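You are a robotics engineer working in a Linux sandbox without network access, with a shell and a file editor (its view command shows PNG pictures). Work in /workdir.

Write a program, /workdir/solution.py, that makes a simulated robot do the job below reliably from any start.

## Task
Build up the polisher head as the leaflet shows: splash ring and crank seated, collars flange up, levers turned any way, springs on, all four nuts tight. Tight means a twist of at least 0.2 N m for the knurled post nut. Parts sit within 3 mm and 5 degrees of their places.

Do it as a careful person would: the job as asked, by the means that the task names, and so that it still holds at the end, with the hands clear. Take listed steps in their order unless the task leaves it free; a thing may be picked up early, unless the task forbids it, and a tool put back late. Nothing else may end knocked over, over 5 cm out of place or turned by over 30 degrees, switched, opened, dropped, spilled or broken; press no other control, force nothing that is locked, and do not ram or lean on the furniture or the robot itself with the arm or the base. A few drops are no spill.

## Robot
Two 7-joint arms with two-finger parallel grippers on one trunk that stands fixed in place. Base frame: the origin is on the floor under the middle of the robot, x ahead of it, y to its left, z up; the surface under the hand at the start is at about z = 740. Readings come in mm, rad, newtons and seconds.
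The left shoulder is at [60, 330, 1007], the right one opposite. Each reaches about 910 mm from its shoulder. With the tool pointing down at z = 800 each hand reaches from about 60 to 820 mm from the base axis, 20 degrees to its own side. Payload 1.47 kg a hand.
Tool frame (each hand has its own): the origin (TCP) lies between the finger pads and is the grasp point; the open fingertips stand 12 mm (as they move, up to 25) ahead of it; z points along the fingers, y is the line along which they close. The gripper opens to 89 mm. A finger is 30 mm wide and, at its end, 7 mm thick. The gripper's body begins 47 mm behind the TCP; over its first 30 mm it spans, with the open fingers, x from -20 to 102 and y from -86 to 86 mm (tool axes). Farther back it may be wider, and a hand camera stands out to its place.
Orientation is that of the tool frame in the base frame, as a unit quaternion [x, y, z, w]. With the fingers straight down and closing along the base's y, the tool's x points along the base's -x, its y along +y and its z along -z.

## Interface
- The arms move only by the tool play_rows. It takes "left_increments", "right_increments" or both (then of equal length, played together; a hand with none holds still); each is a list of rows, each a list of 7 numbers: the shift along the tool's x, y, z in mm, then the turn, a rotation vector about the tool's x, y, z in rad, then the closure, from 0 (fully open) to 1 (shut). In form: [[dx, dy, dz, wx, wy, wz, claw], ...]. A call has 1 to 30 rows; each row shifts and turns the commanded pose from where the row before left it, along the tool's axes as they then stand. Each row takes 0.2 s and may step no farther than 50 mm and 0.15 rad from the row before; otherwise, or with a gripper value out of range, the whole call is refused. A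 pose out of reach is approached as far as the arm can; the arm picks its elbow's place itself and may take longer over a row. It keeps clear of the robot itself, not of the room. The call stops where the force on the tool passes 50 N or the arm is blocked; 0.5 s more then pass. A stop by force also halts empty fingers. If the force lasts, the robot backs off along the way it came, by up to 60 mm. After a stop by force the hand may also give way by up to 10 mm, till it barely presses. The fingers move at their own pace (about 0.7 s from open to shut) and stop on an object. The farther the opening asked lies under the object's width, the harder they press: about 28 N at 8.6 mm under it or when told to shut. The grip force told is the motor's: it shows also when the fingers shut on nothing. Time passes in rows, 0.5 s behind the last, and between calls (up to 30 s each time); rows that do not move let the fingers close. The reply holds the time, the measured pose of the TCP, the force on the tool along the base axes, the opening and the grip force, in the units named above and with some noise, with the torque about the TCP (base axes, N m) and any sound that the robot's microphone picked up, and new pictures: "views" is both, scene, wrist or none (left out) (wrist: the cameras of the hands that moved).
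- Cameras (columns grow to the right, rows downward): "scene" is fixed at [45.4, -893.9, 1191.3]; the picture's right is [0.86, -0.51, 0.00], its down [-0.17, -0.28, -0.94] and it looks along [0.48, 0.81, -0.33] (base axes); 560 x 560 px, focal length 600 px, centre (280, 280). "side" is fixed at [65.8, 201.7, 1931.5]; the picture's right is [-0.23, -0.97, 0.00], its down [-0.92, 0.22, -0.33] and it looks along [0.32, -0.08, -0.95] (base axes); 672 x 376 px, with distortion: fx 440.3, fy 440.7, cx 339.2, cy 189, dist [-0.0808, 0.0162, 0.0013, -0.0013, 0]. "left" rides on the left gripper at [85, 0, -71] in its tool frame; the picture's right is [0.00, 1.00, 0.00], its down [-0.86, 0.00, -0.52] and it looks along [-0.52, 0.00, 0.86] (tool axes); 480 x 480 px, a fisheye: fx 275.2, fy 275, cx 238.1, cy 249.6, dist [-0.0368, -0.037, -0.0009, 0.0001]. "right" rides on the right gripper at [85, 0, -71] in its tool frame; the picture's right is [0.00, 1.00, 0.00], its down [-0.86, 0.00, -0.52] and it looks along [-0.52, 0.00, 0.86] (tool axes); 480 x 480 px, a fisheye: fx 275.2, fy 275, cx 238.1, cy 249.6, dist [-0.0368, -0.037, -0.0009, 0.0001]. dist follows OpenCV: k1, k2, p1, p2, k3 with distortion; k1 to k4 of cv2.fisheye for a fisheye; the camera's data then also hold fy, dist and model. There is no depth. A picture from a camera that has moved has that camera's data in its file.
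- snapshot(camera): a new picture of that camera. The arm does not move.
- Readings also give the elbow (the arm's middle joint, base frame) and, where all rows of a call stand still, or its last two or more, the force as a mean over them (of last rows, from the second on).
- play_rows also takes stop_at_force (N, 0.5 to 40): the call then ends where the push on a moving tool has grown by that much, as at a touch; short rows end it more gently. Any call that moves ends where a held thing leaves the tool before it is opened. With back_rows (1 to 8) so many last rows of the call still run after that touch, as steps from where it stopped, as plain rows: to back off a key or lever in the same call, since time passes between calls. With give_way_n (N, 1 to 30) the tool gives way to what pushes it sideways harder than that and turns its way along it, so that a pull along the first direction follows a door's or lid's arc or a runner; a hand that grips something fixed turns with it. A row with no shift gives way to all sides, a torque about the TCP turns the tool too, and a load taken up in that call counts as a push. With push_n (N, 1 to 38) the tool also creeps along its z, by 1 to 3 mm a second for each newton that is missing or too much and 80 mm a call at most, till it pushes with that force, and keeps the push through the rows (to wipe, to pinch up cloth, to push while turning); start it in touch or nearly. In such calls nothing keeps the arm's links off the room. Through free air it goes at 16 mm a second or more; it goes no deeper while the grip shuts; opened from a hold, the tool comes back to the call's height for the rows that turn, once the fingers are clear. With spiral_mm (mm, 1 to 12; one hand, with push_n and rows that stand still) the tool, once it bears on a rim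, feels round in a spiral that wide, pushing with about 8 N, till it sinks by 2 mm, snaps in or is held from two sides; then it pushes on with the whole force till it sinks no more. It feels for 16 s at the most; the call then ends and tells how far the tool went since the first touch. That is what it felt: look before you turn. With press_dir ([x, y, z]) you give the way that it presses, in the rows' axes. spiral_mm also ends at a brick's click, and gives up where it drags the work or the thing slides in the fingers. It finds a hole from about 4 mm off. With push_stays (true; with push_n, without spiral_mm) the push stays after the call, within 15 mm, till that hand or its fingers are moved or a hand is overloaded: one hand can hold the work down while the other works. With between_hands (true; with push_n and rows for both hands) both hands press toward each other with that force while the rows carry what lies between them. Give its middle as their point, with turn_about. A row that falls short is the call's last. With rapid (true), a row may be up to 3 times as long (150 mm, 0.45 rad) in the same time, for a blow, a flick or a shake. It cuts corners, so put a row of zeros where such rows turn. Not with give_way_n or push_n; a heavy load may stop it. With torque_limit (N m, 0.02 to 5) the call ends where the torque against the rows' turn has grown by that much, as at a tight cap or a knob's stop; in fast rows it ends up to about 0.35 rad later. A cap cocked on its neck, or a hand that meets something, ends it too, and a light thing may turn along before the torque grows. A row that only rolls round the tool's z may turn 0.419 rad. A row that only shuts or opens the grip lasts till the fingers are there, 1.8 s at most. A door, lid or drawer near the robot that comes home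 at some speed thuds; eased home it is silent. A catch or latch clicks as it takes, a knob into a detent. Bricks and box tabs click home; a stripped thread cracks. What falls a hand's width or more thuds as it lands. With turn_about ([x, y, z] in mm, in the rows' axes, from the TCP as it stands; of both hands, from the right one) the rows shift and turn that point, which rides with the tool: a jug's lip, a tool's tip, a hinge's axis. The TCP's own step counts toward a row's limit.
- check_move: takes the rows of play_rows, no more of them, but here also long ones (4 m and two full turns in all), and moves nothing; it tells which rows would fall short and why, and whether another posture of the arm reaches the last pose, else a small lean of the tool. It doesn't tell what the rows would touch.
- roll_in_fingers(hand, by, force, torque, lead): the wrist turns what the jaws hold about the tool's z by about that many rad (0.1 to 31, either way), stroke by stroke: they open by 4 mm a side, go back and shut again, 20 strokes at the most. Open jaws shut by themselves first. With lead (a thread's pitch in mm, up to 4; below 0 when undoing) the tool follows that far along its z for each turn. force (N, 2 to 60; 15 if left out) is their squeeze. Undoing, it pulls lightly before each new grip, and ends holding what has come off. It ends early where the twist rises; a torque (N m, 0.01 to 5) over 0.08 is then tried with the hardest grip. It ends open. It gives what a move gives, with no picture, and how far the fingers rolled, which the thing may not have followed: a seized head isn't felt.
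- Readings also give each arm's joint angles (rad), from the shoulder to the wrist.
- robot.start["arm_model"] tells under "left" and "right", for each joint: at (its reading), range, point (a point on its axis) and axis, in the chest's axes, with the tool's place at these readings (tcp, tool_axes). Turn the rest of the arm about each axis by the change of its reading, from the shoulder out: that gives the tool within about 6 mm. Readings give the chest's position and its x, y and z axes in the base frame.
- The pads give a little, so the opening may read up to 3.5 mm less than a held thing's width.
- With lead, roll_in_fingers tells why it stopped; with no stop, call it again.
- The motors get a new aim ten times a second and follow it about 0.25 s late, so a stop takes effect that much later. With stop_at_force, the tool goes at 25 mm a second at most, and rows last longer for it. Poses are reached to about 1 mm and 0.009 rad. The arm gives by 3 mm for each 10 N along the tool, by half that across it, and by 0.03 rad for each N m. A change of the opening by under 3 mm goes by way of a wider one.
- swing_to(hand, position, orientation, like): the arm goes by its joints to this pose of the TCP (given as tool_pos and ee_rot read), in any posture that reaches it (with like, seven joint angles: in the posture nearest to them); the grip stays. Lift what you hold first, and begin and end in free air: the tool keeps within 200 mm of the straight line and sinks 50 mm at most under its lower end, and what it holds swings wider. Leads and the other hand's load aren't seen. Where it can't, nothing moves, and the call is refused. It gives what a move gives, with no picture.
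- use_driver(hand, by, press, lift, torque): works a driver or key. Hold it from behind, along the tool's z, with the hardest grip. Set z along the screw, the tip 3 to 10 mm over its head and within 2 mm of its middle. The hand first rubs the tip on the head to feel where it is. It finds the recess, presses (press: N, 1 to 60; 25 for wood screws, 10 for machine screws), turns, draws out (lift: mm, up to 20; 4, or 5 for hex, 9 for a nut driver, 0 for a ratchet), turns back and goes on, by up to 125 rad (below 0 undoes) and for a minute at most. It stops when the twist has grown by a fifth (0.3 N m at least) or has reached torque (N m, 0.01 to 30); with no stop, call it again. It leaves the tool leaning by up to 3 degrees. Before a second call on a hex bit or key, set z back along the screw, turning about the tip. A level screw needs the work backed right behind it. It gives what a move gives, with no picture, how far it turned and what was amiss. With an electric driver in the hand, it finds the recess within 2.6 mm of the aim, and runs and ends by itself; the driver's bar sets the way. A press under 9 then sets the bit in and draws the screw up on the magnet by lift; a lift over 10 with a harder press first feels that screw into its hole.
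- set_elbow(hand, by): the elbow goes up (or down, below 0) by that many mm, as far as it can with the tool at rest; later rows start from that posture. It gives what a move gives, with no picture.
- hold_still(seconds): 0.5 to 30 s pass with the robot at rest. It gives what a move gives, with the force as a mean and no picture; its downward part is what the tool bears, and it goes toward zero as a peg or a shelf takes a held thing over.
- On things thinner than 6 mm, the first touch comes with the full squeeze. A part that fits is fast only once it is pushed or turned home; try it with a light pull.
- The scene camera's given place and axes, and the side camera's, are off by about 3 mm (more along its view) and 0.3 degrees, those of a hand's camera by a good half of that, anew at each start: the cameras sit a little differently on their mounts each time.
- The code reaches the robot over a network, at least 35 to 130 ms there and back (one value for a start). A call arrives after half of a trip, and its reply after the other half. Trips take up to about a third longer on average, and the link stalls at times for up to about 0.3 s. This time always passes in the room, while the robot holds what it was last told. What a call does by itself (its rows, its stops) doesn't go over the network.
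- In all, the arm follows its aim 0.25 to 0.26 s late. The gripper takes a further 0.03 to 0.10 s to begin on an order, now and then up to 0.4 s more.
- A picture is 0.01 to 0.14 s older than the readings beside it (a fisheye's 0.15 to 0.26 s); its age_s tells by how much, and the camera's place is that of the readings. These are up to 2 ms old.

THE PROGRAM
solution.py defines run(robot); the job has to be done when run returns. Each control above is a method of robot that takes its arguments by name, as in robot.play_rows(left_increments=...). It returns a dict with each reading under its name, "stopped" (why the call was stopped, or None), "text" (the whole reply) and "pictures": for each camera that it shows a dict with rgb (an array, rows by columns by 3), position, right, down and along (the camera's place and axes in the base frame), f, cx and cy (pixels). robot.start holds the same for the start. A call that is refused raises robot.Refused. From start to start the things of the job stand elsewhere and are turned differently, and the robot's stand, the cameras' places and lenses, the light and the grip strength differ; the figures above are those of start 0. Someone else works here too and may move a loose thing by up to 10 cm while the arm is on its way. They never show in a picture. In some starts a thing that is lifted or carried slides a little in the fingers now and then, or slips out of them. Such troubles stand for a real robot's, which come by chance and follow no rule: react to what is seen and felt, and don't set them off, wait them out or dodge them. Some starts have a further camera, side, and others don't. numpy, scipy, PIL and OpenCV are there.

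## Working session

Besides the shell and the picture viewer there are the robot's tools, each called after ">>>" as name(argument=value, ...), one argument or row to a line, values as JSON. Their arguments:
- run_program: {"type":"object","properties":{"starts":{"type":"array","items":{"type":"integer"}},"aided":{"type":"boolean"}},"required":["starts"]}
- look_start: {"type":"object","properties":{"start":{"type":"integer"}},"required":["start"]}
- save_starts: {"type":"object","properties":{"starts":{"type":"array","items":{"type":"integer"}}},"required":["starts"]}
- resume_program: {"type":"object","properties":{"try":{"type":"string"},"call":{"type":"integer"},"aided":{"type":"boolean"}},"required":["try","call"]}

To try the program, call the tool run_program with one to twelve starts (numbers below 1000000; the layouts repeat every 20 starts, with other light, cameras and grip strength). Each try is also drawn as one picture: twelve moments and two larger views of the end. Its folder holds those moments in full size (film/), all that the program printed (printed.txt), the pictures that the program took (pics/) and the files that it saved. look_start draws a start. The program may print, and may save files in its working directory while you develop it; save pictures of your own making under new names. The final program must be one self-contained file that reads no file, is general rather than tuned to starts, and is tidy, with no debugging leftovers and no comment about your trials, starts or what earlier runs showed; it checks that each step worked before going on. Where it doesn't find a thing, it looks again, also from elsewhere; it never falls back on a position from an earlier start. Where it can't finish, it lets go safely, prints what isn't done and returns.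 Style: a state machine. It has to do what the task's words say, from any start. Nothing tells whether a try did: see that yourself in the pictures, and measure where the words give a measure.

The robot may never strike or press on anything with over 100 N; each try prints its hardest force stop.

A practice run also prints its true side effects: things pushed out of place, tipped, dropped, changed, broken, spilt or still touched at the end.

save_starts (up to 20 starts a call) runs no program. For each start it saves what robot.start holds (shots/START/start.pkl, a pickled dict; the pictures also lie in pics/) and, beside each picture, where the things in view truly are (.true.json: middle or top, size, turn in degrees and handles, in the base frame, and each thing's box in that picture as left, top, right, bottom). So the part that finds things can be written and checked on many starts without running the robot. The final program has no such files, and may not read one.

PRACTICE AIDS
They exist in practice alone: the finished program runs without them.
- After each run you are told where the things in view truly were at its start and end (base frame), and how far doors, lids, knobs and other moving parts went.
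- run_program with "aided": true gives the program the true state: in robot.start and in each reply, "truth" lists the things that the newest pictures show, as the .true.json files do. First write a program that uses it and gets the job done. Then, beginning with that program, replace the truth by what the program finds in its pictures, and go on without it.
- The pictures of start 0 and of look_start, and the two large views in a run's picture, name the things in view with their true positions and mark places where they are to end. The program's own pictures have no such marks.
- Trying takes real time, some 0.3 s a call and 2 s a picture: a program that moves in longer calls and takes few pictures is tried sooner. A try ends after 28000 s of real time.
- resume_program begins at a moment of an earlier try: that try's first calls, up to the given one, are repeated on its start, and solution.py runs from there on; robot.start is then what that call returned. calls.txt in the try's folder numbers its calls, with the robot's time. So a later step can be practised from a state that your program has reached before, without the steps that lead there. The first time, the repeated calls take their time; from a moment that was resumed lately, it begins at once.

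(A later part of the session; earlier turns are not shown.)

```bash
cd /workdir; cat src/e_bench.py src/f_arm.py
```

```text
# ---------------------------------------------------------------- what is on the bench

def middle_of(kind):
    return (kind.skin[0].min(0) + kind.skin[0].max(0)) / 2


def pads(pose, offsets):
    return [pose.apply([x, y, 0])[:2] for x, y in offsets]


class Bench:
    """The fixtures, the loose parts and the parts already in place."""

    def __init__(self, plate, strip, leaflet, outline):
        self.plate, self.strip, self.leaflet, self.outline = plate, strip, leaflet, outline
        self.loose, self.placed = [], []

    @property
    def posts(self):
        return pads(self.plate, itertools.product((-POST_OFFSET, POST_OFFSET), repeat=2))

    @property
    def pegs(self):
        return pads(self.strip, [(0, y) for y in PEG_OFFSETS]) if self.strip else []

    def seats(self, kind):
        """The places of this kind that are still empty."""
        centres = self.posts if kind.count == 4 else [self.plate.p[:2]]
        return [Pose([*centre, kind.seat], self.plate.R) for centre in centres
                if not any(part.kind is kind and flat_distance(part.pose.p, centre) < 20 for part in self.placed)]

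    def on_plate(self, part):
        return np.abs(self.plate.local(part.points.mean(0))[:2]).max() < PLATE_HALF

    def by_leaflet(self, point):
        return bool(self.leaflet) and self.leaflet.local(point)[0] > -45 and abs(self.leaflet.local(point)[1]) < LEAFLET_HALF + 20

    def nooks(self):
        """Poses of a hand from which it sees down along the sides of the plate and the foot of the leaflet."""
        poses = [facing_down([*self.plate.p[:2], 975], self.plate.yaw + yaw) @ Pose([50, 0, 0]) for yaw in (0, 90, 180, 270)]
        return poses + [self.leaflet @ facing_down([-50, y, 190], 180) for y in (-140, 0, 140) if self.leaflet]

    def supports(self, point):
        """The heights on which a part near this point may rest."""
        if self.strip and np.all(np.abs(self.strip.local(point)[:2]) < np.add(STRIP_HALF, 20)):
            return [BENCH, STRIP_TOP]
        return [BENCH]

    def fixture_points(self):
        clouds = [self.plate.apply(block(PLATE_HALF + 2, PLATE_HALF + 2, BENCH - PLATE_TOP, 0, 6.0)),
                  self.plate.apply(lathe([(0, BOSS_TOP - PLATE_TOP), (BOSS_RADIUS, BOSS_TOP - PLATE_TOP)], 6.0)[0]),
                  pin(7, BOSS_TOP, STUB_TOP, self.plate.p[:2])]
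        clouds += [pin(POST_RADIUS, PLATE_TOP, POST_TIP, post) for post in self.posts]
        clouds += [pin(PEG_RADIUS, STRIP_TOP, PEG_TOP, peg) for peg in self.pegs]
        if self.strip:
            clouds.append(self.strip.apply(block(*STRIP_HALF, BENCH - STRIP_TOP, 0, 4.0)))
        if self.leaflet:
            half, slope, back = LEAFLET_HALF + 8, [LEAFLET_DEPTH, 0, LEAFLET_HEIGHT], [LEAFLET_DEPTH, 0, 0]
            clouds.append(self.leaflet.apply(sheet([-8, -half, 0], slope, [0, 2 * half, 0], 7.0)))
            sides = [sheet([-8, y, 0], back, [0, 0, LEAFLET_HEIGHT], 7.0) for y in (-half, half)]
            clouds += [self.leaflet.apply(p[p[:, 2] * LEAFLET_DEPTH < (p[:, 0] + 8) * LEAFLET_HEIGHT]) for p in sides]
        return np.concatenate(clouds)

    def obstacles(self, without=None):
        """Points on everything but one part."""
        return np.concatenate([self.fixture_points()] + [part.points[::2] for part in self.loose + self.placed if part is not without])

    def room_for(self, part):
        """How far a part, seen from above, is from everything else."""
        return float(cKDTree(self.obstacles(part)[:, :2]).query(part.points[:, :2])[0].min())

    def free_spots(self, part):
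        """Points on the mat with room for this part, and how much room each has to spare."""
        spots = sheet([*self.outline.min(0)[:2], BENCH], *np.diag(np.ptp(self.outline, axis=0))[:2], 15.0)
        sides = ConvexHull(self.outline[:, :2]).equations
        inside = -(spots[:, :2] @ sides[:, :2].T + sides[:, 2]).max(1)
        room = np.minimum(cKDTree(self.obstacles(part)[:, :2]).query(spots[:, :2])[0], inside)
        spare = room - np.linalg.norm(part.kind.skin[0][:, :2] - middle_of(part.kind)[:2], axis=1).max()
        return spots[spare > 15], spare[spare > 15]

    # Finding the loose parts.

    def searchable(self, view, pegs=True):
        """For each colour, the pixels where it can only belong to a loose part beside the plate."""
        room = ~view.mask_of([np.concatenate([self.outline, self.outline - UP])])
        known = [body for part in self.placed if part.kind is not RING for body in part.bodies]
        known.append(self.plate.apply(box_corners(PLATE_HALF - 3, PLATE_HALF - 3, 0, 1)))
        if self.leaflet:
            wedge = [(x, y, z) for y in (-LEAFLET_HALF - 8, LEAFLET_HALF + 8) for x, z in (
                (-5, 0), (LEAFLET_DEPTH + 30, 0), (LEAFLET_DEPTH + 30, LEAFLET_HEIGHT + 60))]
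            known.append(self.leaflet.apply(wedge))
        coloured = ~grown(room | view.mask_of(known), 3)
        steel = [self.plate.apply(box_corners(PLATE_HALF + 2, PLATE_HALF + 2, BENCH - PLATE_TOP, 0))]
        steel += [drum_corners(POST_RADIUS + 1, PLATE_TOP, POST_TIP, post) for post in self.posts]
        steel += [drum_corners(PEG_RADIUS + 1, STRIP_TOP, PEG_TOP, peg) for peg in self.pegs if pegs]
        return {"blue": coloured, "brass": coloured.copy(), "grey": coloured & ~view.mask_of(steel, 2)}

    def update(self, view, held=None):
        """Checks the known parts against a view, forgets those that are gone and adds new ones."""
        free = self.searchable(view)

        def explain(part, margin=3):
            cover = view.mask_of(part.bodies, margin)
            for mask in free.values():
                mask &= ~cover

        if held:
            explain(held, 12)
        for part in sorted(self.loose, key=lambda part: np.linalg.norm(part.pose.p - view.pose.p)):
            if steepness(view, part.pose.p) > 0.55 and not self.confirm(part, view, free[part.kind.colour]):
                self.loose.remove(part)
            else:
                explain(part)
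        for colour, mask in free.items():
            for _ in range(2):
                new = [part for part in map(functools.partial(self.recognise, view, colour, mask), blobs(view, colour, mask)) if part]
                for part in new:
                    self.add(part)
                    explain(part)
                if not new:
                    break

    def forget(self, view):
        """Drops what is known of the parts that this view shows well, so that they are judged anew."""
        self.loose = [part for part in self.loose if steepness(view, part.pose.p) < 0.7
                      or lookup(view.clear, view.project(part.points)).min() < 0.5]

    def confirm(self, part, view, mask):
        """Measures a known part again; False if the view shows that it is not there."""
        matcher = Matcher(part.kind, view, view.evidence(part.kind.colour, mask), part.pose.p)
        judged, agreement = matcher.agreement(part.pose)
        if judged < 0.7 or (agreement > 0.2 and matcher.range > max(part.seen_from, 200)):
            return True
        pose, _ = refine([matcher], part.pose, [2, 2, 0, 0, 0, 4 * (part.kind.keyed or part.pose.tilt > 45)], rounds=10)
        if matcher.agreement(pose)[1] < 0.2:
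            return matcher.range > 1.5 * part.seen_from and agreement > -0.6
        part.inspected &= flat_distance(pose.p, part.pose.p) < 6
        part.pose, part.seen_from = pose, matcher.range
        return True

    def recognise(self, view, colour, mask, blob):
        """The part that best explains a blob of this colour; None if none does or too little of it is in view."""
        pixel, point, area = blob
        evidence, best = view.evidence(colour, mask), (None, 0.0)
        for kind in KINDS:
            matcher = Matcher(kind, view, evidence, point)
            if kind.colour != colour or not 0.2 < area / (np.pi * kind.radius ** 2 * (1 + kind.keyed)) < 3.5:
                continue
            pose, score = identify([matcher], pixel, self.supports(point))
            judged, agreement = matcher.agreement(pose)
            if agreement > 0.35 and score > best[1]:
                best = (Part(kind, pose, matcher.range) if judged > 0.7 else None, score)
        return best[0]

    def inspect(self, part, views):
        """Finds from two views what a part is and how it lies; None if they do not both show one."""
        colour, middle = part.kind.colour, part.points.mean(0)
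        self.loose = [other for other in self.loose if other is not part and not twins(other, part)]
        masks = [self.searchable(view, pegs=False)[colour] & ~view.mask_of([body for other in self.loose for body in other.bodies], 1)
                 for view in views]
        near = [blob for blob in blobs(views[0], colour, masks[0]) if flat_distance(blob[1], middle) < 35]
        if not near:
            return None
        pixel = np.average([blob[0] for blob in near], 0, [area * np.exp(-(flat_distance(point, middle) / 22) ** 2) for _, point, area in near])
        best = (None, 0.0)
        for kind in KINDS:
            if kind.colour != colour or (kind is RING) != (part.kind is RING):
                continue
            matchers = [Matcher(kind, view, view.evidence(colour, mask), middle) for view, mask in zip(views, masks)]
            pose, score = identify(matchers, pixel, self.supports(middle))
            if kind is NUT and pose.R[:, 2] @ part.pose.R[:, 2] < -0.5:   # both of its ends look alike
                pose = turned_over(kind, pose)
            found = Part(kind, self.settled(kind, pose), matchers[0].range, True, part.failures, part.bad_grips)
            if score > best[1] and found.points[:, 2].min() > BENCH - 4 and min(m.agreement(pose)[1] for m in matchers) > 0.4:
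                best = (found, score)
        if best[0]:
            self.loose.append(best[0])
        return best[0]

    def find_on_plate(self, kind, views, bare):
        """The part of this kind that has fallen on the plate, or None; a grey one shows against the bare views."""
        known = [body for part in self.placed if part.kind is not RING for body in part.bodies]
        if kind.colour == "grey":
            shown = [view.changes(before, self.plate.apply(circle(PLATE_HALF, 0, 3)[0])) for view, before in zip(views, bare)]
        else:
            shown = [view.evidence(kind.colour) for view in views]
        shown = [evidence * ~view.mask_of(known, 2) for view, evidence in zip(views, shown)]
        grid = self.plate.apply(sheet([-PLATE_HALF, -PLATE_HALF, 17], [2 * PLATE_HALF, 0, 0], [0, 2 * PLATE_HALF, 0], 3.0))
        cover = np.mean([lookup(cv2.GaussianBlur(np.maximum(evidence, 0), (0, 0), 7), view.project(grid))
                         for view, evidence in zip(views, shown)], 0)
        if cover.max() < 0.45:
            return None
        if kind.colour == "grey":
            shown = [0.5 * np.minimum(evidence, 0.3) for evidence in shown]   # shadows are changes too
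        matchers = [Matcher(kind, view, evidence, self.plate.p) for view, evidence in zip(views, shown)]
        pose = locate(matchers, grid[cover > 0.85 * cover.max()])
        pose = pose.shifted(max(PLATE_TOP + 2 - Part(kind, pose).points[:, 2].min(), 0) * UP)
        return Part(kind, turned_over(kind, pose) if kind in (SPRING, NUT) and pose.tilt > 90 else pose, 0.0, True)

    def settled(self, kind, pose, drop=4.0):
        """The pose with what is known of how parts rest: on a support, and square if nearly so."""
        for roll, pitch in kind.rests[:1] if kind is LEVER else kind.rests:
            rest = turn("y", pitch) @ turn("x", roll)
            if angle_between(pose.R[2], rest[2]) < (5 if kind is LEVER else 20):
                pose = Pose(pose.p, tipped(pose.R @ rest[2], UP) @ pose.R)
        lowest = pose.apply(kind.skin[0])[:, 2].min()
        support = min(self.supports(pose.p), key=lambda z: abs(z - lowest))
        return pose.shifted((support - lowest) * UP) if abs(support - lowest) < drop else pose

    def add(self, new):
        """Adds a part; of two that are in the same place, the one seen from nearer is kept."""
        known = [part for part in self.loose if twins(part, new)]
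        if all(part.seen_from > new.seen_from for part in known):
            self.loose = [part for part in self.loose if part not in known] + [new]


def twins(a, b):
    """Whether two parts are so close that they must be one."""
    return a.kind.colour == b.kind.colour and flat_distance(a.points.mean(0), b.points.mean(0)) < 0.6 * (a.kind.radius + b.kind.radius)


def steepness(view, point):
    """The sine of the camera's elevation over a point."""
    return float(unit(view.pose.p - point)[2])


def blobs(view, colour, mask):
    """Pixel, place and area (mm², as the camera faces it) of each patch of a colour."""
    shown = view.evidence(colour, mask) > 0.2
    shown = cv2.morphologyEx(np.uint8(shown), cv2.MORPH_OPEN, np.ones((2, 2), np.uint8)) > 0
    count, labels = cv2.connectedComponents(np.uint8(grown(shown, 2)))
    found = []
    for label in range(1, count):
        rows, columns = np.nonzero(shown & (labels == label))
        pixel = np.array([columns.mean(), rows.mean()])
        point = view.point_at(pixel, BENCH + 15)
        area = len(rows) * (np.linalg.norm(point - view.pose.p) / view.focal[0]) ** 2
        if area > 60 and steepness(view, point) > 0.55:
            found.append((pixel, point, area))
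    return found


# ---------------------------------------------------------------- the arms

PARKING = {"left": (330, 560, 1025), "right": (330, -520, 1025)}
MAX_DRIFT = 1.3


class Trouble(Exception):
    """A step did not work."""


def facing_down(position, yaw):
    return Pose(position, turn("z", yaw) @ DOWN)


def lean_and_yaw(R):
    """Splits a tool's rotation into a lean from straight down (rotation vector) and a yaw."""
    lean = tipped(-UP, R[:, 2])
    return Rotation.from_matrix(lean).as_rotvec(), heading((lean.T @ R @ DOWN)[:, 0])


class Arm:
    """One arm with its gripper and camera.

    The wrist's swing is the tool's yaw counted from where the camera faces the arm's own shoulder;
    the last joint covers it from about 0 to 360 degrees and cannot go round.
    """

    OPEN, REACH, NEAREST, ACROSS, WRIST_LIMIT = 89.0, 636.0, 210.0, 67.0, 2.6

    def __init__(self, robot, name):
        self.robot, self.name, self.side = robot, name, 1 if name == "left" else -1
        start = robot.start
        self.shoulder = np.add(start["chest position"], start["arm_model"][name]["point"][0] @ np.array(start["chest axes"]))
        self.easy = np.array([440.0, 180.0 * self.side, 0.0])   # a place over which it moves freely
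        self.claw, self.mount_error = 0.0, np.zeros(3)
        self.read(start)

    def read(self, reply):
        self.reply = reply
        self.pose = Pose(reply[self.name + "_tool_pos"], Rotation.from_quat(reply[self.name + "_ee_rot"]).as_matrix())
        self.gap = reply[self.name + "_finger_gap"]
        self.shoulder_turn, *_, self.wrist = reply[self.name + "_joint angles"]

    def view(self):
        """The picture of the last reply."""
        return View(self.reply["pictures"][self.name], self.pose, self.gap, self.mount_error)

    # Where the arm can go.

    def swing(self, pose):
        swing = self.side * (lean_and_yaw(pose.R)[1] - heading(pose.p - self.shoulder)) % 360
        if pose is self.pose:
            swing += 360 * round((np.degrees(self.wrist) + 180 - swing) / 360)
        return swing

    def swung(self, position, swing):
        """The pose straight down over a point with this swing."""
        return facing_down(position, heading(np.subtract(position, self.shoulder)) + self.side * swing)

    def stretch(self, pose):
        """How far the arm has to reach for a pose, as a share of what it can."""
        flange, along = pose.backed(247).p - self.shoulder, pose.R[:, 2]
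        return np.linalg.norm(flange - 76 * unit(flange - (flange @ along) * along)) / self.REACH

    def in_range(self, pose, limit=1.0):
        """Whether a pose is neither too far, nor too near the shoulder, nor across the body; a limit under 1 adds a margin."""
        flange, margin = pose.backed(247).p - self.shoulder, 1 - limit
        return (self.stretch(pose) < limit and np.hypot(*flange[:2]) > self.NEAREST + 200 * margin
                and -self.side * heading(flange) < self.ACROSS - 60 * margin)

    def reaches(self, pose):
        return self.in_range(pose) and 20 < self.swing(pose) < 340

    def within_reach(self, pose):
        """The pose, drawn toward the shoulder or away from it if need be."""
        inward = unit((self.shoulder - pose.p) * [1, 1, 0])
        return next(filter(self.in_range, (pose.shifted(by * inward) for by in sorted(range(-200, 200, 4), key=abs))), pose)

    def path(self, start, goal, step=40.0, angle=0.14):
        """Poses from start to goal, no more than a step (mm) and an angle (rad) apart."""
        (lean0, _), (lean1, _) = lean_and_yaw(start.R), lean_and_yaw(goal.R)
        swing0, swing1 = self.swing(start), self.swing(goal)
        if abs(wrap(swing1 - swing0)) < 15:
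            swing1 = swing0 + wrap(swing1 - swing0)

        def at(t):
            level = self.swung(start.p + t * (goal.p - start.p), swing0 + t * (swing1 - swing0))
            return Pose(level.p, Rotation.from_rotvec(lean0 + t * (lean1 - lean0)).as_matrix() @ level.R)

        probes = Rotation.from_matrix([at(t).R for t in np.linspace(0, 1, 13)])
        turning = 12 * (probes[:-1].inv() * probes[1:]).magnitude().max()
        count = int(max(np.linalg.norm(goal.p - start.p) / step, turning / angle)) + 1
        return [at(t) for t in np.linspace(0, 1, count + 1)[1:]]

    def rows(self, waypoints, step=40.0, angle=0.14):
        """The rows that lead through the waypoints, with a pause at each."""
        rows, last = [], self.pose
        for waypoint in waypoints:
            for pose in self.path(last, waypoint, step, angle):
                move = last.inverse() @ pose
                rows.append([*move.p.tolist(), *Rotation.from_matrix(move.R).as_rotvec().tolist(), self.claw])
                last = pose
            rows.append(self.still())
            last = waypoint
        return rows

    def can_follow(self, waypoints):
        rows = [row for row in self.rows(waypoints, 400.0, 1.2) if any(row[:6])]
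        try:
            return self.name + " hand would fall short" not in self.robot.check_move(**{self.name + "_increments": rows})
        except self.robot.Refused:
            return False

    def drift(self):
        """How far (rad) the first joint is turned away from the hand; it creeps toward its end as the arm works."""
        return self.shoulder_turn + self.side * np.radians(heading(self.pose.p - self.shoulder))

    # Moving.

    def straighten(self):
        """Brings the elbow back over the line from the shoulder to the wrist; the tool may lean toward the other arm."""
        pose = self.pose
        lean, bearing = np.radians([angle_between(pose.R[:, 2], -UP), heading(pose.backed(247).p - self.shoulder)])
        like = np.array([-self.side * bearing, -0.2, 0.0, 2.3, 0.7 * lean, 1.3 + 0.5 * lean, np.radians(self.swing(pose) - 180) - lean])
        if abs(self.shoulder_turn - like[0]) > MAX_DRIFT / 2:
            with contextlib.suppress(self.robot.Refused):
                self.read(self.robot.swing_to(hand=self.name, position=pose.p.tolist(), like=like.tolist(),
                                              orientation=Rotation.from_matrix(pose.R).as_quat().tolist()))

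    def parking(self):
        return self.swung(PARKING[self.name], np.clip(self.swing(self.pose), 30, 330))

    def reach_across(self, pose):
        """Goes from the parking place to a level pose that points toward the other arm."""
        self.move(Pose([pose.p[0], 300 * self.side, pose.p[2]], pose.R))
        self.straighten()
        self.move(pose)

    def still(self):
        return [0.0] * 6 + [self.claw]

    def play(self, rows, look=False, **options):
        """Plays any number of rows; returns why they were stopped, or None."""
        calls = [rows[i:i + 30] for i in range(0, len(rows), 30)]
        for call in calls:
            views = "wrist" if look and call is calls[-1] else "none"
            self.read(self.robot.play_rows(**{self.name + "_increments": call}, views=views, **options))
            stopped = self.reply["stopped"] or next((line for line in self.reply["text"].splitlines() if "out of reach" in line), None)
            if stopped:
                return stopped
        return None

    def move(self, *waypoints, look=False, step=40.0):
        """Goes through free air; with look, returns the view from the last waypoint."""
        stopped = self.play(self.rows(waypoints, step) + [self.still()] * look, look)
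        if stopped or np.linalg.norm(self.pose.p - waypoints[-1].p) > 12:
            raise Trouble(f"the {self.name} hand did not get to its aim: {stopped}")
        return self.view() if look else None

    def home_in(self, goal, tolerance=0.6):
        """Corrects small errors by shifts alone, since turns bring new ones."""
        for _ in range(4):
            if flat_distance(self.pose.p, goal.p) < tolerance:
                break
            self.move(Pose(goal.p, self.pose.R))

    def feel(self, goal, force=6.0, step=3.0):
        """Goes slowly to the goal; True if a touch ends the move."""
        return bool(self.play(self.rows([goal], step)[:-1], stop_at_force=force))

    def set_gap(self, gap):
        """Sets the opening that the next rows ask for."""
        self.claw = float(np.clip(1 - gap / self.OPEN, 0, 1))

    def grip(self, gap):
        self.set_gap(gap)
        self.play([self.still()])

    def roll(self, angle, advance=0.0, **options):
        """Rolls about the tool's z (rad) while going this far along it; returns why it was stopped, or None."""
        count = int(abs(angle) / 0.41) + 1
        return self.play([[0.0, 0.0, advance / count, 0.0, 0.0, angle / count, self.claw]] * count, **options)

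    def roll_room(self, direction):
        """How far (rad) the wrist can still roll clockwise (1) or counter-clockwise (-1)."""
        return max(self.WRIST_LIMIT + direction * self.side * self.wrist, 0.0)


def gripper_boxes(gap):
    """Lower and upper corners of boxes round the gripper (tool frame); all but the fingers have a margin."""
    half, tip = gap / 2, fingertip(gap)
    knuckle_y, knuckle_z = np.interp(gap, [8, 40, 89], [56, 70, 86]), np.interp(gap, [8, 40, 89], [-40, -47, -66])
    boxes = [((-30, -60, -90), (30, 60, -42)), ((-46, -60, -160), (46, 60, -90)), ((-52, -52, -300), (52, 52, -160)),
             ((66, -24, -104), (116, 24, -56)), ((20, -21, -140), (100, 21, -84)), ((-66, -26, -126), (-30, 26, -72))]
    for x, y0, y1, z0, z1 in ((15, half, half + 7.5, tip - 42, tip), (9.5, half, half + 14.2, tip - 52, tip - 11),
                              (18, half + 3, half + 36, -90, tip - 44), (20, half + 3, knuckle_y + 5, -90, knuckle_z + 12)):
        boxes += [((-x, y0, z0), (x, y1, z1)), ((-x, -y1, z0), (x, -y0, z1))]
    return np.array(boxes, float)


def clearance(tool, boxes, obstacles=np.zeros((0, 3)), floor=BENCH):
    """The least distance from boxes that ride on the tool to the floor and to obstacle points within 30 mm."""
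    centres, halves = boxes.mean(1), np.ptp(boxes, axis=1) / 2
    room = float((tool.apply(centres)[:, 2] - halves @ np.abs(tool.R[2])).min()) - floor
    points = tool.local(obstacles[obstacles[:, 2] > floor + room - 30])
    points = points[np.all((points > boxes[:, 0].min(0) - 30) & (points < boxes[:, 1].max(0) + 30), 1)]
    if len(points):
        beyond = np.maximum(np.abs(points[:, None] - centres) - halves, 0)
        room = min(room, float(np.sqrt(dot(beyond, beyond).min())))
    return room
```

```bash
cd /workdir; cat src/g_plan.py
```

```text
# ---------------------------------------------------------------- planning a pick and place

LOOSE_TOP = BENCH + 36      # no loose part reaches higher, wherever it is moved
MIN_ROOM, MAX_LEAN, UPTURNED, MAX_CHECKS = 1.0, 56.0, 135.0, 10
MEETING = (420.0, 0.0, 1000.0)   # where one hand gives a part to the other
CAMERA = (85.0, 0.0, -71.0)      # in the tool's frame


@dataclass
class Grip:
    pose: Pose           # of the tool in the part's frame
    width: float
    square: bool         # along the part's axis, so that it can be seated
    cost: float = 0.0


@dataclass
class Plan:
    arm: Arm
    grip: Grip
    opening: float
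    goal: Pose           # of the part
    seats: bool          # the goal is the part's place on the head, not a spot on the mat
    taker: "Plan" = None      # how the other hand takes the part over at the goal, which is then in mid-air


def square_grips(kind):
    """Grips on the top of a part, along its axis."""
    above = fingertip(kind.width) - kind.depth
    if kind is RING:
        return [Grip(Pose(R=turn("z", a)) @ Pose([0, y, above], DOWN), kind.width, True) for a in range(0, 360, 15) for y in (-86.3, 86.3)]
    if kind is LEVER:
        return [Grip(facing_down([0, 0, above + higher], a + b), kind.width, True, abs(b) / 10 + higher)
                for a in (0, 180) for b in (0, -20, 20) for higher in (0, 4)]
    # The crank's turn is seen best when its pin lies in line with the camera.
    return [Grip(facing_down([0, 0, above], a), kind.width, True, 6 * kind.keyed * abs(np.sin(np.radians(a)))) for a in range(0, 360, 15)]


def pinches(part):
    """Middle, closing line, width and cost of each way in which two pads can squeeze a part."""
    kind, middle = part.kind, Pose([0, 0, -part.kind.height / 2])
    sections = {LEVER: [(middle, 24.0), (HANDLE @ Pose([0, 0, 39]), 14.5)],
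                COLLAR: [(Pose([0, 0, -2]), 32.0), (Pose([0, 0, -20]), 26.6)]}.get(kind, [(middle, kind.width)])
    for section, width in sections:
        section = part.pose @ section
        level = unit(np.cross(section.R[:, 2], [1e-6, 0, 1]))
        for across in Rotation.from_rotvec(np.outer(range(0, 360, 9), section.R[:, 2]), degrees=True).apply(level):
            yield section.p, across, width, 0.0
    for side in (-1, 1):
        yield (part.pose @ middle).p + kind.radius / 3 * UP, side * part.pose.R[:, 2], kind.height, 6.0


def pinch_grips(part, along=-UP):
    """Grips from above in which the fingers meet the part at one pinch only; those along a direction in its frame first."""
    points, inverse, found = part.points[::2], part.pose.inverse(), []
    pitches = [turn("y", pitch) for pitch in (0, -11, 11, -23, 23, -37, 37, -50, 50)]
    for middle, across, width, cost in pinches(part):
        sideways, tip = unit(np.cross(UP, across)), fingertip(width)
        for R in np.stack([sideways, across, np.cross(sideways, across)], 1) @ pitches:
            if angle_between(R[:, 2], -UP) > MAX_LEAN:
                continue
            x, y, z = ((points - middle) @ R).T
            extra = cost + angle_between(inverse.R @ R[:, 2], along) / 3
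            for aside, depth in itertools.product((0, -9, 9), (3.5, 5.6, 9, 13)):
                between = (np.abs(x - aside) < 16) & (z < depth + 1)
                if np.abs(y[between]).max() < width / 2 + 0.8 and z[between].min() > depth - 60:
                    tool = Pose(middle + R @ [aside, 0, depth - tip], R)
                    found.append(Grip(inverse @ tool, width, False, extra + abs(aside) / 3 + abs(depth - 9) / 2))
    return sorted(found, key=lambda grip: grip.cost)


def release_gap(grip, opening):
    return opening if grip.square else grip.width + 8


def hover_over(tool, gap):
    """Where the hand waits and looks before it goes down to this pose."""
    hover = tool.backed(25)
    lowest = min(hover.apply(box_corners(15, gap / 2 + 8, 0, fingertip(gap)))[:, 2])
    top = LOOSE_TOP + (PLATE_TOP + 6 - BENCH) * (tool.p[2] > PLATE_TOP + 15)
    return hover.backed(max(top + 6 - lowest, 0) / -tool.R[2, 2])


def alike(R1, R2):
    """Whether two rotations are within about 25 degrees."""
    return np.trace(R1.T @ R2) > 2.8


def entry_height(kind):
    """The height of a part's top face when it hangs just over what it goes onto."""
    return {RING: STUB_TOP, CRANK: STUB_TOP}.get(kind, POST_TIP) + kind.height + 12


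def hides(obstacles, eye, part):
    """Whether anything stands between the camera and the part."""
    sight = part.pose.p - eye
    share = (obstacles - eye) @ sight / (sight @ sight)
    off = np.linalg.norm(obstacles - eye - share[:, None] * sight, axis=1)
    return bool(np.any((share > 0) & (share < 0.97) & (off < min(part.kind.radius, 20) * share)))


class Planner:
    """Finds an arm, a grip and a goal for one part."""

    def __init__(self, bench, arms, part, use):
        """use(arm) gets the other arm out of that arm's way."""
        self.bench, self.arms, self.part, self.use = bench, arms, part, use
        self.obstacles = bench.obstacles(part)
        self.checks, self.failed = 0, []

    def plan(self):
        """Straight to a seat if that can be done, else to a spot on the mat from where it can; None if neither."""
        part, kind, plan = self.part, self.part.kind, None
        if part.pose.tilt < (90 if kind is LEVER else 30):
            square = self.picks(square_grips(kind))
            plan = self.search(square, self.to_seat) or self.search(square, self.to_mat)
        elif part.pose.tilt > UPTURNED and kind not in (RING, NUT):
            plan = self.search(self.picks([grip for grip in pinch_grips(part, UP) if grip.cost < 15]), self.handover)
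        if plan or kind is RING:
            return plan
        grips = pinch_grips(part)
        for tilt in (max(part.pose.tilt - 45, 45), 200):   # first those that bring it nearer to upright
            plan = plan or self.search(self.picks(grip for grip in grips if self.tilt_after(grip) < tilt), self.to_mat)
        return plan

    def search(self, picks, method):
        self.checks, self.failed = 0, []
        fresh = (pick for pick in picks if not any(arm is pick[0] and alike(R, pick[1].pose.R) for arm, R in self.failed))
        return next(filter(None, (method(*pick) for pick in fresh if self.checks < MAX_CHECKS)), None)

    def check(self, arm, grip, opening, waypoints=()):
        """Asks the robot whether the arm can pick the part up and go on through the waypoints."""
        self.checks += 1
        self.use(arm)
        tool = self.part.pose @ grip.pose
        works = arm.can_follow([hover_over(tool, opening), tool, arm.within_reach(tool.shifted(120 * UP)), *waypoints])
        self.failed += [] if works else [(arm, grip.pose.R)]
        return works

    def ways(self, grips, part):
        """Cost, arm, grip and opening of each way to pick a part up without touching anything else."""
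        near = self.obstacles[np.linalg.norm(self.obstacles - part.pose.p, axis=1) < 400]
        floor = PLATE_TOP + 3 if self.bench.on_plate(part) else BENCH
        for grip in grips:
            tool = part.pose @ grip.pose
            if angle_between(tool.R[:, 2], -UP) > MAX_LEAN or clearance(tool, gripper_boxes(grip.width + 5), near, floor) < MIN_ROOM:
                continue
            arms = [arm for arm in self.arms if arm.reaches(tool) and arm.reaches(tool.backed(45))]
            for slack in (13.0, 8.0, 5.0) if arms else ():
                boxes, hover = gripper_boxes(grip.width + slack), hover_over(tool, grip.width + slack)
                if all(clearance(pose, boxes, near, floor) >= MIN_ROOM for pose in (tool, tool.backed(12), hover, hover.shifted(40 * UP))):
                    room = min(clearance(pose, boxes, near, BENCH - 10) for pose in (tool, hover))
                    cost = grip.cost + max(7 - room, 0) + (13 - slack) / 2 + 4 * hides(near, hover.apply(CAMERA), part)
                    cost += sum(8 for R in part.bad_grips if alike(R, tool.R))
                    yield from ((cost + self.effort(arm, arm.pose, tool), arm, grip, grip.width + slack) for arm in arms)
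                    break

    def picks(self, grips):
        """Arm, grip and opening of the first ways that are found, best first."""
        return [way[1:] for way in sorted(itertools.islice(self.ways(grips, self.part), 100), key=lambda way: way[0])]

    @staticmethod
    def effort(arm, start, goal):
        """Grows with the wrist's turn and toward the ends of the arm's range."""
        swing, across = arm.swing(goal), -arm.side * heading(goal.p - arm.shoulder)
        return (abs(swing - arm.swing(start)) / 90 + max(abs(swing - 180) - 130, 0) / 20
                + 50 * max(arm.stretch(goal) - 0.9, 0) + max(across - 58, 0) / 2)

    def to_seat(self, arm, grip, opening):
        return self.first_workable(arm, grip, opening, self.seat_places(arm, grip), True)

    def to_mat(self, arm, grip, opening):
        return self.first_workable(arm, grip, opening, self.mat_places(arm, grip), False)

    def first_workable(self, arm, grip, opening, goals, seats):
        boxes = gripper_boxes(release_gap(grip, opening))
        for goal in goals:
            there = goal @ grip.pose
            over = there.shifted((entry_height(self.part.kind) - goal.p[2] if seats else 60) * UP)
            if arm.reaches(there) and arm.reaches(over) and all(
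                    clearance(pose, boxes, self.obstacles) >= MIN_ROOM for pose in (there, over, there.shifted(15 * UP))):
                if self.check(arm, grip, opening, [over, there, there.backed(45)]):
                    return Plan(arm, grip, opening, goal, seats)
                break
        return None

    def handover(self, arm, grip, opening):
        """The hands meet level, with the part's top toward the other hand."""
        other = next(other for other in self.arms if other is not arm)
        fingers = grip.pose.apply(np.concatenate([sheet([-15, y, fingertip(grip.width)], [30, 0, 0], [0, 0, -40], 4.0)
                                                  for y in np.outer((-1, 1), grip.width / 2 + np.array([0, 7, 14])).flat]))
        takes = [take for take in self.takes if clearance(take.pose, gripper_boxes(take.width + 10), fingers, -1000.0) > 5]
        goals = [Pose(MEETING, turn("x", 90 * arm.side) @ turn("z", roll)) for roll in range(0, 360, 30)]

        def strain(option):
            goal, take = option
            return max(abs(arm.swing(goal @ grip.pose) - 210), abs(other.swing(goal @ take.pose) - 210)) + 20 * take.cost

        if not takes or not self.check(arm, grip, opening):
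            return None
        goal, take = min(itertools.product(goals, takes), key=strain)
        return Plan(arm, grip, opening, goal, False, Plan(other, take, take.width + 16, goal, False))

    def takes(self):
        """Grips on the part's top with which it can be stood on the mat."""
        return [grip for grip in pinch_grips(Part(self.part.kind, Pose())) if grip.cost < 5 and self.tilt_after(grip) < 45]

    def seat_places(self, arm, grip):
        """The empty seats within reach, those that the other arm cannot serve first, each at the best turns."""
        kind, start = self.part.kind, self.part.pose @ grip.pose
        seats = [seat for seat in self.bench.seats(kind) if grip.square and serves(arm, seat)]
        for seat in sorted(seats, key=lambda seat: (sum(serves(a, seat) for a in self.arms), -seat.p[0])):
            goals = [seat @ Pose(R=turn("z", yaw)) for yaw in ([0] if kind is CRANK else range(0, 360, 15))]
            yield from sorted(goals, key=lambda goal: self.effort(arm, start, goal @ grip.pose) + self.awkwardness(goal, grip))

    def awkwardness(self, goal, grip):
        """The ring is best held halfway between two posts; a lever's handle is least in the way over the plate."""
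        if self.part.kind is RING:
            return 4 * abs(np.sin(np.radians(2 * heading(self.bench.plate.local((goal @ grip.pose).p)))))
        if self.part.kind is LEVER:
            return abs(wrap(goal.yaw - heading(self.bench.plate.p - goal.p))) / 10
        return 0.0

    def mat_places(self, arm, grip):
        """Free spots from where an arm can go on to a seat, with the part as near to upright as the grip allows."""
        stance, start = self.stance(grip), self.part.pose @ grip.pose
        spots = (spot for spot in self.spots if serves(arm, Pose(spot), 0.97))
        for spot in itertools.islice(spots, 10 if stance else 0):
            goals = [Pose(spot, turn("z", yaw)) @ stance for yaw in range(0, 360, 20)]
            goals = sorted((goal for goal in goals if arm.reaches(goal @ grip.pose)), key=lambda goal: self.effort(arm, start, goal @ grip.pose))
            if abs(stance.tilt - 90) < 45 and self.part.failures < 2:
                goals = filter(self.can_be_stood_up, goals)
            yield from goals

    def can_be_stood_up(self, pose):
        """Whether the part, laid on its side at this pose, can be stood up with the next grip, which leans toward its top."""
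        leaning = Pose(pose.p, tipped(UP, -UP - pose.R[:, 2]))
        if self.checks >= MAX_CHECKS or not any(arm.in_range(leaning, 0.85) for arm in self.arms):
            return False
        self.checks += 0.3
        part = Part(self.part.kind, self.bench.settled(self.part.kind, pose, 10.0))
        return any(self.ways((grip for grip in pinch_grips(part)[:300] if self.tilt_after(grip) < 45), part))

    def tilt_after(self, grip):
        """How far from upright the part is when it is set down from this grip."""
        stance = self.stance(grip)
        return stance.tilt if stance else np.inf

    def spots(self):
        """Free spots, well apart, that an arm with an empty seat in easy reach can serve, best first."""
        seats = self.bench.seats(self.part.kind)
        helpers = [arm for arm in self.arms if any(serves(arm, seat, 0.93) for seat in seats)]
        spots, spare = self.bench.free_spots(self.part)
        costs = np.linalg.norm(spots - self.part.pose.p, axis=1) / 6 - np.minimum(spare, 50) + 60 * (spots[:, 0] > self.bench.plate.p[0] + 100)
        chosen = []
        for spot in spots[np.argsort(costs)]:
            if all(flat_distance(spot, other) > 40 for other in chosen) and any(serves(arm, Pose(spot), 0.95) for arm in helpers or self.arms):
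                chosen.append(spot)
        return chosen

    def stance(self, grip):
        """The pose, over a spot, in which the part is let go: as near to standing as the hand can get it. None if too far."""
        kind, boxes = self.part.kind, gripper_boxes(grip.width + 8)
        axis = unit(np.cross(grip.pose.R[:, 2], 1e-3 * grip.pose.R[:, 0] - UP))
        leans = [0] if grip.square else [0, 12, 24, 34, 90, 106, 180]
        pitches = [kind.rests[0][1]] + [0, -12] * (kind is LEVER and not grip.square)
        options = []
        for lean, pitch in itertools.product(leans, pitches):
            R = turn("y", pitch) @ Rotation.from_rotvec(axis * lean, degrees=True).as_matrix()
            pose = Pose([*(-R @ middle_of(kind))[:2], -(kind.skin[0] @ R[2]).min()], R)
            tool = pose @ grip.pose
            fall = max(MIN_ROOM + 0.5 - clearance(tool, boxes, floor=0.0), 0)
            if fall < 5 and angle_between(tool.R[:, 2], -UP) < MAX_LEAN:
                options.append((lean / 5 + abs(pitch - pitches[0]) / 5 + fall, pose.shifted(fall * UP)))
        return min(options, key=lambda option: option[0])[1] if options else None


def serves(arm, place, limit=1.0):
    """Whether the arm can work straight down at a place, and over it."""
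    return arm.in_range(facing_down([*place.p[:2], POST_TIP + 70], 0), limit)
```

```bash
cd /workdir; sed -n 1,290p src/h_job.py
```

```text
# ---------------------------------------------------------------- the job

SURVEY_HEIGHT = 1025.0
SURVEY = {"left": [(380, 500), (400, 180), (600, 400)], "right": [(380, -430), (400, -130), (600, -250)]}
PITCH, TIGHT = 1.25, 0.22        # the posts' thread (mm) and the twist that a nut has to bear (N m)
THREAD_RUN = 7.0                 # how far a nut goes down from where its thread takes
MIN_RUN, MAX_RUN = 25.0, 70.0    # the turn (rad) within which it has to come home
MAX_TROUBLES, MAX_SEARCHES, MAX_FAILURES, MAX_STEPS = 25, 4, 4, 600


@dataclass
class Thread:
    """A nut's way down its post."""

    start: float         # height of the hand where the thread took
    turned: float = 0.0
    tight: bool = False

    @property
    def height(self):
        return self.start - min(self.turned * PITCH / (2 * np.pi), THREAD_RUN)


class Job:
    """The state machine: each state is a method that returns the next one, or None at the end."""

    def __init__(self, robot):
        self.robot = robot
        self.arms = [Arm(robot, "right"), Arm(robot, "left")]
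        self.arm = None          # the arm at work; the other one is parked
        self.bench = None
        self.bare = []           # views of the plate with only the ring and the crank on it
        self.part = self.plan = None
        self.held = None         # the pose of the part in the tool's frame while it is in the fingers
        self.thread = None       # of the nut that is being run down
        self.searches = self.troubles = self.loose_nuts = 0
        self.seatings = self.put_offs = 0      # failed tries to seat the held part and to set it down

    def run(self):
        state = self.survey
        for _ in range(MAX_STEPS):
            try:
                state = state()
            except (Trouble, self.robot.Refused) as trouble:
                print(f"{state.__name__}: {trouble}")
                self.troubles += 1
                state = self.recover if self.troubles < MAX_TROUBLES + 4 else None
            if state is None:
                break
        self.finish()

    # Getting about.

    def use(self, arm):
        if self.arm and (self.arm is not arm or abs(arm.drift()) > MAX_DRIFT):
            self.park()
        self.arm = arm

    def park(self):
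        self.travel(self.arm.parking())
        self.arm.straighten()

    def travel(self, goal, look=False):
        """Takes the working hand up, over everything and down to the goal."""
        arm = self.arm
        if self.bench is None:
            return arm.move(goal, look=look)
        obstacles = self.bench.obstacles(self.part)
        boxes = np.concatenate([gripper_boxes(arm.gap), gripper_boxes(arm.OPEN * (1 - arm.claw) if self.held is None else arm.gap)])
        if self.held:
            points = self.held.apply(self.part.kind.skin[0])
            boxes = np.concatenate([boxes, [[points.min(0), points.max(0)]]])
        for height, detour in itertools.product((0, 850, 890, 915, 940, 980, 1030, 1080), (False, True)):
            route = [arm.within_reach(pose.at_height(height)) if height > pose.p[2] else pose for pose in (arm.pose, goal)]
            up, over = route
            if detour:
                halfway = (up.p + over.p) / 2
                route.insert(1, arm.swung([min(halfway[0], self.bench.plate.p[0]), *halfway[1:]], (arm.swing(up) + arm.swing(over)) / 2))
            poses = [route[0]] + [pose for a, b in zip(route, route[1:]) for pose in arm.path(a, b, 15.0, 0.15)]
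            margin = np.clip(3 + max(flat_distance(up.p, over.p), abs(arm.swing(up) - arm.swing(over))) / 3, 3, 15)
            if all(clearance(pose, boxes, obstacles, LOOSE_TOP) >= margin for pose in poses):
                break
        else:
            raise Trouble("there is no free way")
        if over is not goal:
            route.append(goal)
        return arm.move(*[pose for pose in route if pose is not arm.pose], look=look)

    def look_from(self, arm, pose):
        self.use(arm)
        arm.set_gap(arm.OPEN)
        return self.travel(pose, look=True)

    def lookouts(self, arm):
        """Poses high over the arm's side of the bench; each further search looks from other places."""
        shift = [(0, 0), (-70, -60), (-20, 70), (-100, 30)][(self.searches - 1) % 4]
        return [arm.swung([*spot, SURVEY_HEIGHT], max(-arm.side * heading(spot - arm.shoulder[:2]), 15))
                for spot in np.add(SURVEY[arm.name], shift)]

    def plate_views(self, yaws=(-90, 180, 90)):
        """Close views of the plate from several sides."""
        plate = self.bench.plate
        arm = min(self.arms, key=lambda arm: flat_distance(arm.shoulder, plate.p))
        poses = [facing_down([*plate.p[:2], 950], plate.yaw + yaw) for yaw in yaws]
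        return [self.look_from(arm, pose) for pose in sorted(poses, key=arm.swing)]

    # Finding things.

    def survey(self):
        """Calibrates the cameras and finds the fixtures and the parts."""
        self.searches += 1
        if self.searches > MAX_SEARCHES:
            return None
        self.arm = self.arms[1]
        self.park()
        views = []
        for arm in self.arms:
            arm.mount_error = np.zeros(3)
            seen = [self.look_from(arm, pose) for pose in self.lookouts(arm)]
            error, share = mount_error(seen)
            arm.mount_error = error * (share > 0.5)
            for view in seen:
                view.pose = view.pose.shifted(view.tool.R @ arm.mount_error)
            views += seen
        plate = find_plate(views)
        plate = plate and refine_plate(views, plate)
        if plate is None:
            print("the plate was not found")
            return self.survey
        chart = Chart(views, BENCH, ("grey", "mat"))
        self.bench = Bench(plate, find_strip(views), find_leaflet(chart, plate), find_outline(chart))
        while views:
            self.bench.update(views.pop())
        self.searches = 0
        return self.measure_plate

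    def measure_plate(self):
        """Two close views from opposite sides, so that the camera's errors cancel."""
        plate = refine_plate(self.plate_views((-90, 90)), self.bench.plate)
        if plate is None:
            raise Trouble("the plate is not where it seemed to be")
        self.bench.plate = plate
        return self.choose

    def note_plate(self):
        """Remembers how the plate looks before the small parts are carried over it."""
        self.bare = self.plate_views()
        return self.choose

    def search(self):
        """Looks for missing parts of the kind that is due, over the whole bench and into its nooks."""
        self.searches += 1
        if self.searches > MAX_SEARCHES:
            return None
        for arm in sorted(self.arms, key=lambda arm: arm is not self.arm):
            for pose in self.lookouts(arm) + sorted(filter(arm.reaches, self.bench.nooks()), key=arm.swing):
                view = self.look_from(arm, pose)
                self.bench.forget(view)
                self.bench.update(view)
                if self.candidates():
                    return self.choose
        return self.search if self.due() is RING else self.search_plate

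    def search_plate(self):
        """Looks whether a part of the kind that is due has fallen on the plate."""
        bench, known = self.bench, self.part
        bench.loose = [part for part in bench.loose if not bench.on_plate(part)]
        self.part = bench.find_on_plate(self.due(), self.plate_views(), self.bare)
        if self.part is None:
            return self.choose
        if known:
            self.part.failures, self.part.bad_grips = known.failures, known.bad_grips
        bench.loose.append(self.part)
        return self.approach

    def due(self):
        return next((kind for kind in KINDS if self.bench.seats(kind)), None)

    def candidates(self):
        return [part for part in self.bench.loose if part.kind is self.due() and part.failures < MAX_FAILURES]

    def choose(self):
        """Takes the part next that can go to a seat most directly."""
        self.part = None
        if self.due() is None or self.troubles >= MAX_TROUBLES:
            return None
        if self.due() is COLLAR and not self.bare:
            return self.note_plate
        if not self.candidates():
            return self.search
        seats = self.bench.seats(self.due())

        def cost(part):
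            arms = [arm for arm in self.arms if serves(arm, part.pose)]
            shares = [sum(serves(a, seat) for a in self.arms) for seat in seats if any(serves(arm, seat) for arm in arms)]
            return (part.failures, len(arms) + min(shares) if shares else 9, flat_distance(part.pose.p, self.arm.pose.p))

        self.part = min(self.candidates(), key=cost)
        self.part.inspected |= self.part.kind is RING
        if self.part.inspected:
            return self.approach
        return self.search_plate if self.bench.on_plate(self.part) else self.inspect

    def inspect(self):
        """Two views from side by side tell how a part lies."""
        part = self.part
        middle = part.points.mean(0)
        arm = min(self.arms, key=lambda arm: arm.stretch(facing_down(middle, 0)) - 0.15 * (arm is self.arm and serves(arm, part.pose)))
        self.use(arm)
        obstacles, boxes = self.bench.obstacles(), gripper_boxes(arm.OPEN)

        def stations(inward, height, swing):
            pose = arm.swung([*middle[:2], height], swing).shifted(inward * unit((arm.shoulder - middle) * [1, 1, 0]))
            return [arm.within_reach(pose @ Pose([0, y, 0])) for y in (-60, 60)]

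        best = 180 if self.bench.by_leaflet(middle) else arm.swing(arm.pose)   # steel does not show against the paper
        swings = sorted(range(30, 331, 30), key=lambda swing: abs(swing - best))
        options = itertools.starmap(stations, itertools.product((0, 50, 100), (905, 950, 1000), swings))
        poses = next((poses for poses in options if all(
            arm.reaches(pose) and clearance(pose, boxes, obstacles) > 15 and not hides(
                self.bench.fixture_points(), pose.apply(CAMERA), part) for pose in poses)), stations(100, 1000, 30))
        views = [self.look_from(arm, pose) for pose in sorted(poses, key=lambda pose: flat_distance(pose.p, arm.pose.p))]
        self.part = self.bench.inspect(part, views[::-1])
        if self.part and self.part.kind is part.kind:
            return self.approach
        print(f"a {part.kind.name} is not where it seemed to be")
        self.troubles += 0.5
        self.bench.update(views[-1])
        return self.choose

    # Picking up.

    def approach(self):
        """Plans the move, goes over the part and measures it once more."""
        part = self.part
        self.plan = plan = Planner(self.bench, self.arms, part, self.use).plan()
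        if plan is None:
            print(f"no way was found to pick up a {part.kind.name}")
            part.failures += 1
            part.inspected = False
            return self.choose
        self.use(plan.arm)
        self.arm.set_gap(plan.opening)
        tool = part.pose @ plan.grip.pose
        self.bench.update(self.travel(hover_over(tool, plan.opening), look=True))
        if part not in self.bench.loose or not part.inspected:
            print(f"a {part.kind.name} is not where it was")
            self.troubles += 0.5
            return self.choose
        now = part.pose @ plan.grip.pose
        if np.linalg.norm(now.p - tool.p) > 8 or clearance(now, gripper_boxes(plan.opening), self.bench.obstacles(part)) < 0.3:
            part.failures += 0.5
            return self.approach
        return self.grasp

    def grasp(self):
        arm, part, plan = self.arm, self.part, self.plan
        tool = part.pose @ plan.grip.pose
        part.bad_grips += (tool.R,)
        arm.move(tool.backed(np.linalg.norm(arm.pose.p - tool.p)))
        if arm.feel(tool, step=5.0) and np.linalg.norm(arm.pose.p - tool.p) > 2.5:
            raise Trouble(f"the fingers met something on the way to a {part.kind.name}")
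        arm.grip(0)
        if not self.holding():
            raise Trouble(f"the fingers closed to {arm.gap} mm, not on a {part.kind.name}")
        self.held = arm.pose.inverse() @ part.pose
        self.held.p[1] = plan.grip.pose.inverse().p[1]
        self.bench.loose.remove(part)
        self.seatings, self.put_offs, part.bad_grips = 0, 0, ()
        arm.move(arm.pose.backed(22), step=8.0)
        return self.turn_over if plan.taker else self.carry

    def holding(self):
        width = self.plan.grip.width
        return (width - 3.5 if self.plan.grip.square else 0.6 * width) < self.arm.gap < width + 3.5

    def turn_over(self):
        """Hands an upturned part to the other hand, which takes it by its top."""
        giver, plan = self.arm, self.plan
        taker, take = plan.taker.arm, plan.taker.grip
        self.park()
        try:
            giver.reach_across(plan.goal @ self.held.inverse())
            tool = giver.pose @ self.held @ take.pose
            taker.set_gap(plan.taker.opening)
            taker.reach_across(tool.backed(35))
            taker.feel(tool, step=5.0)
            taker.grip(0)
            if abs(taker.gap - take.width) > 3.5:
                raise Trouble(f"the {taker.name} hand did not get hold of the {self.part.kind.name}")
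```

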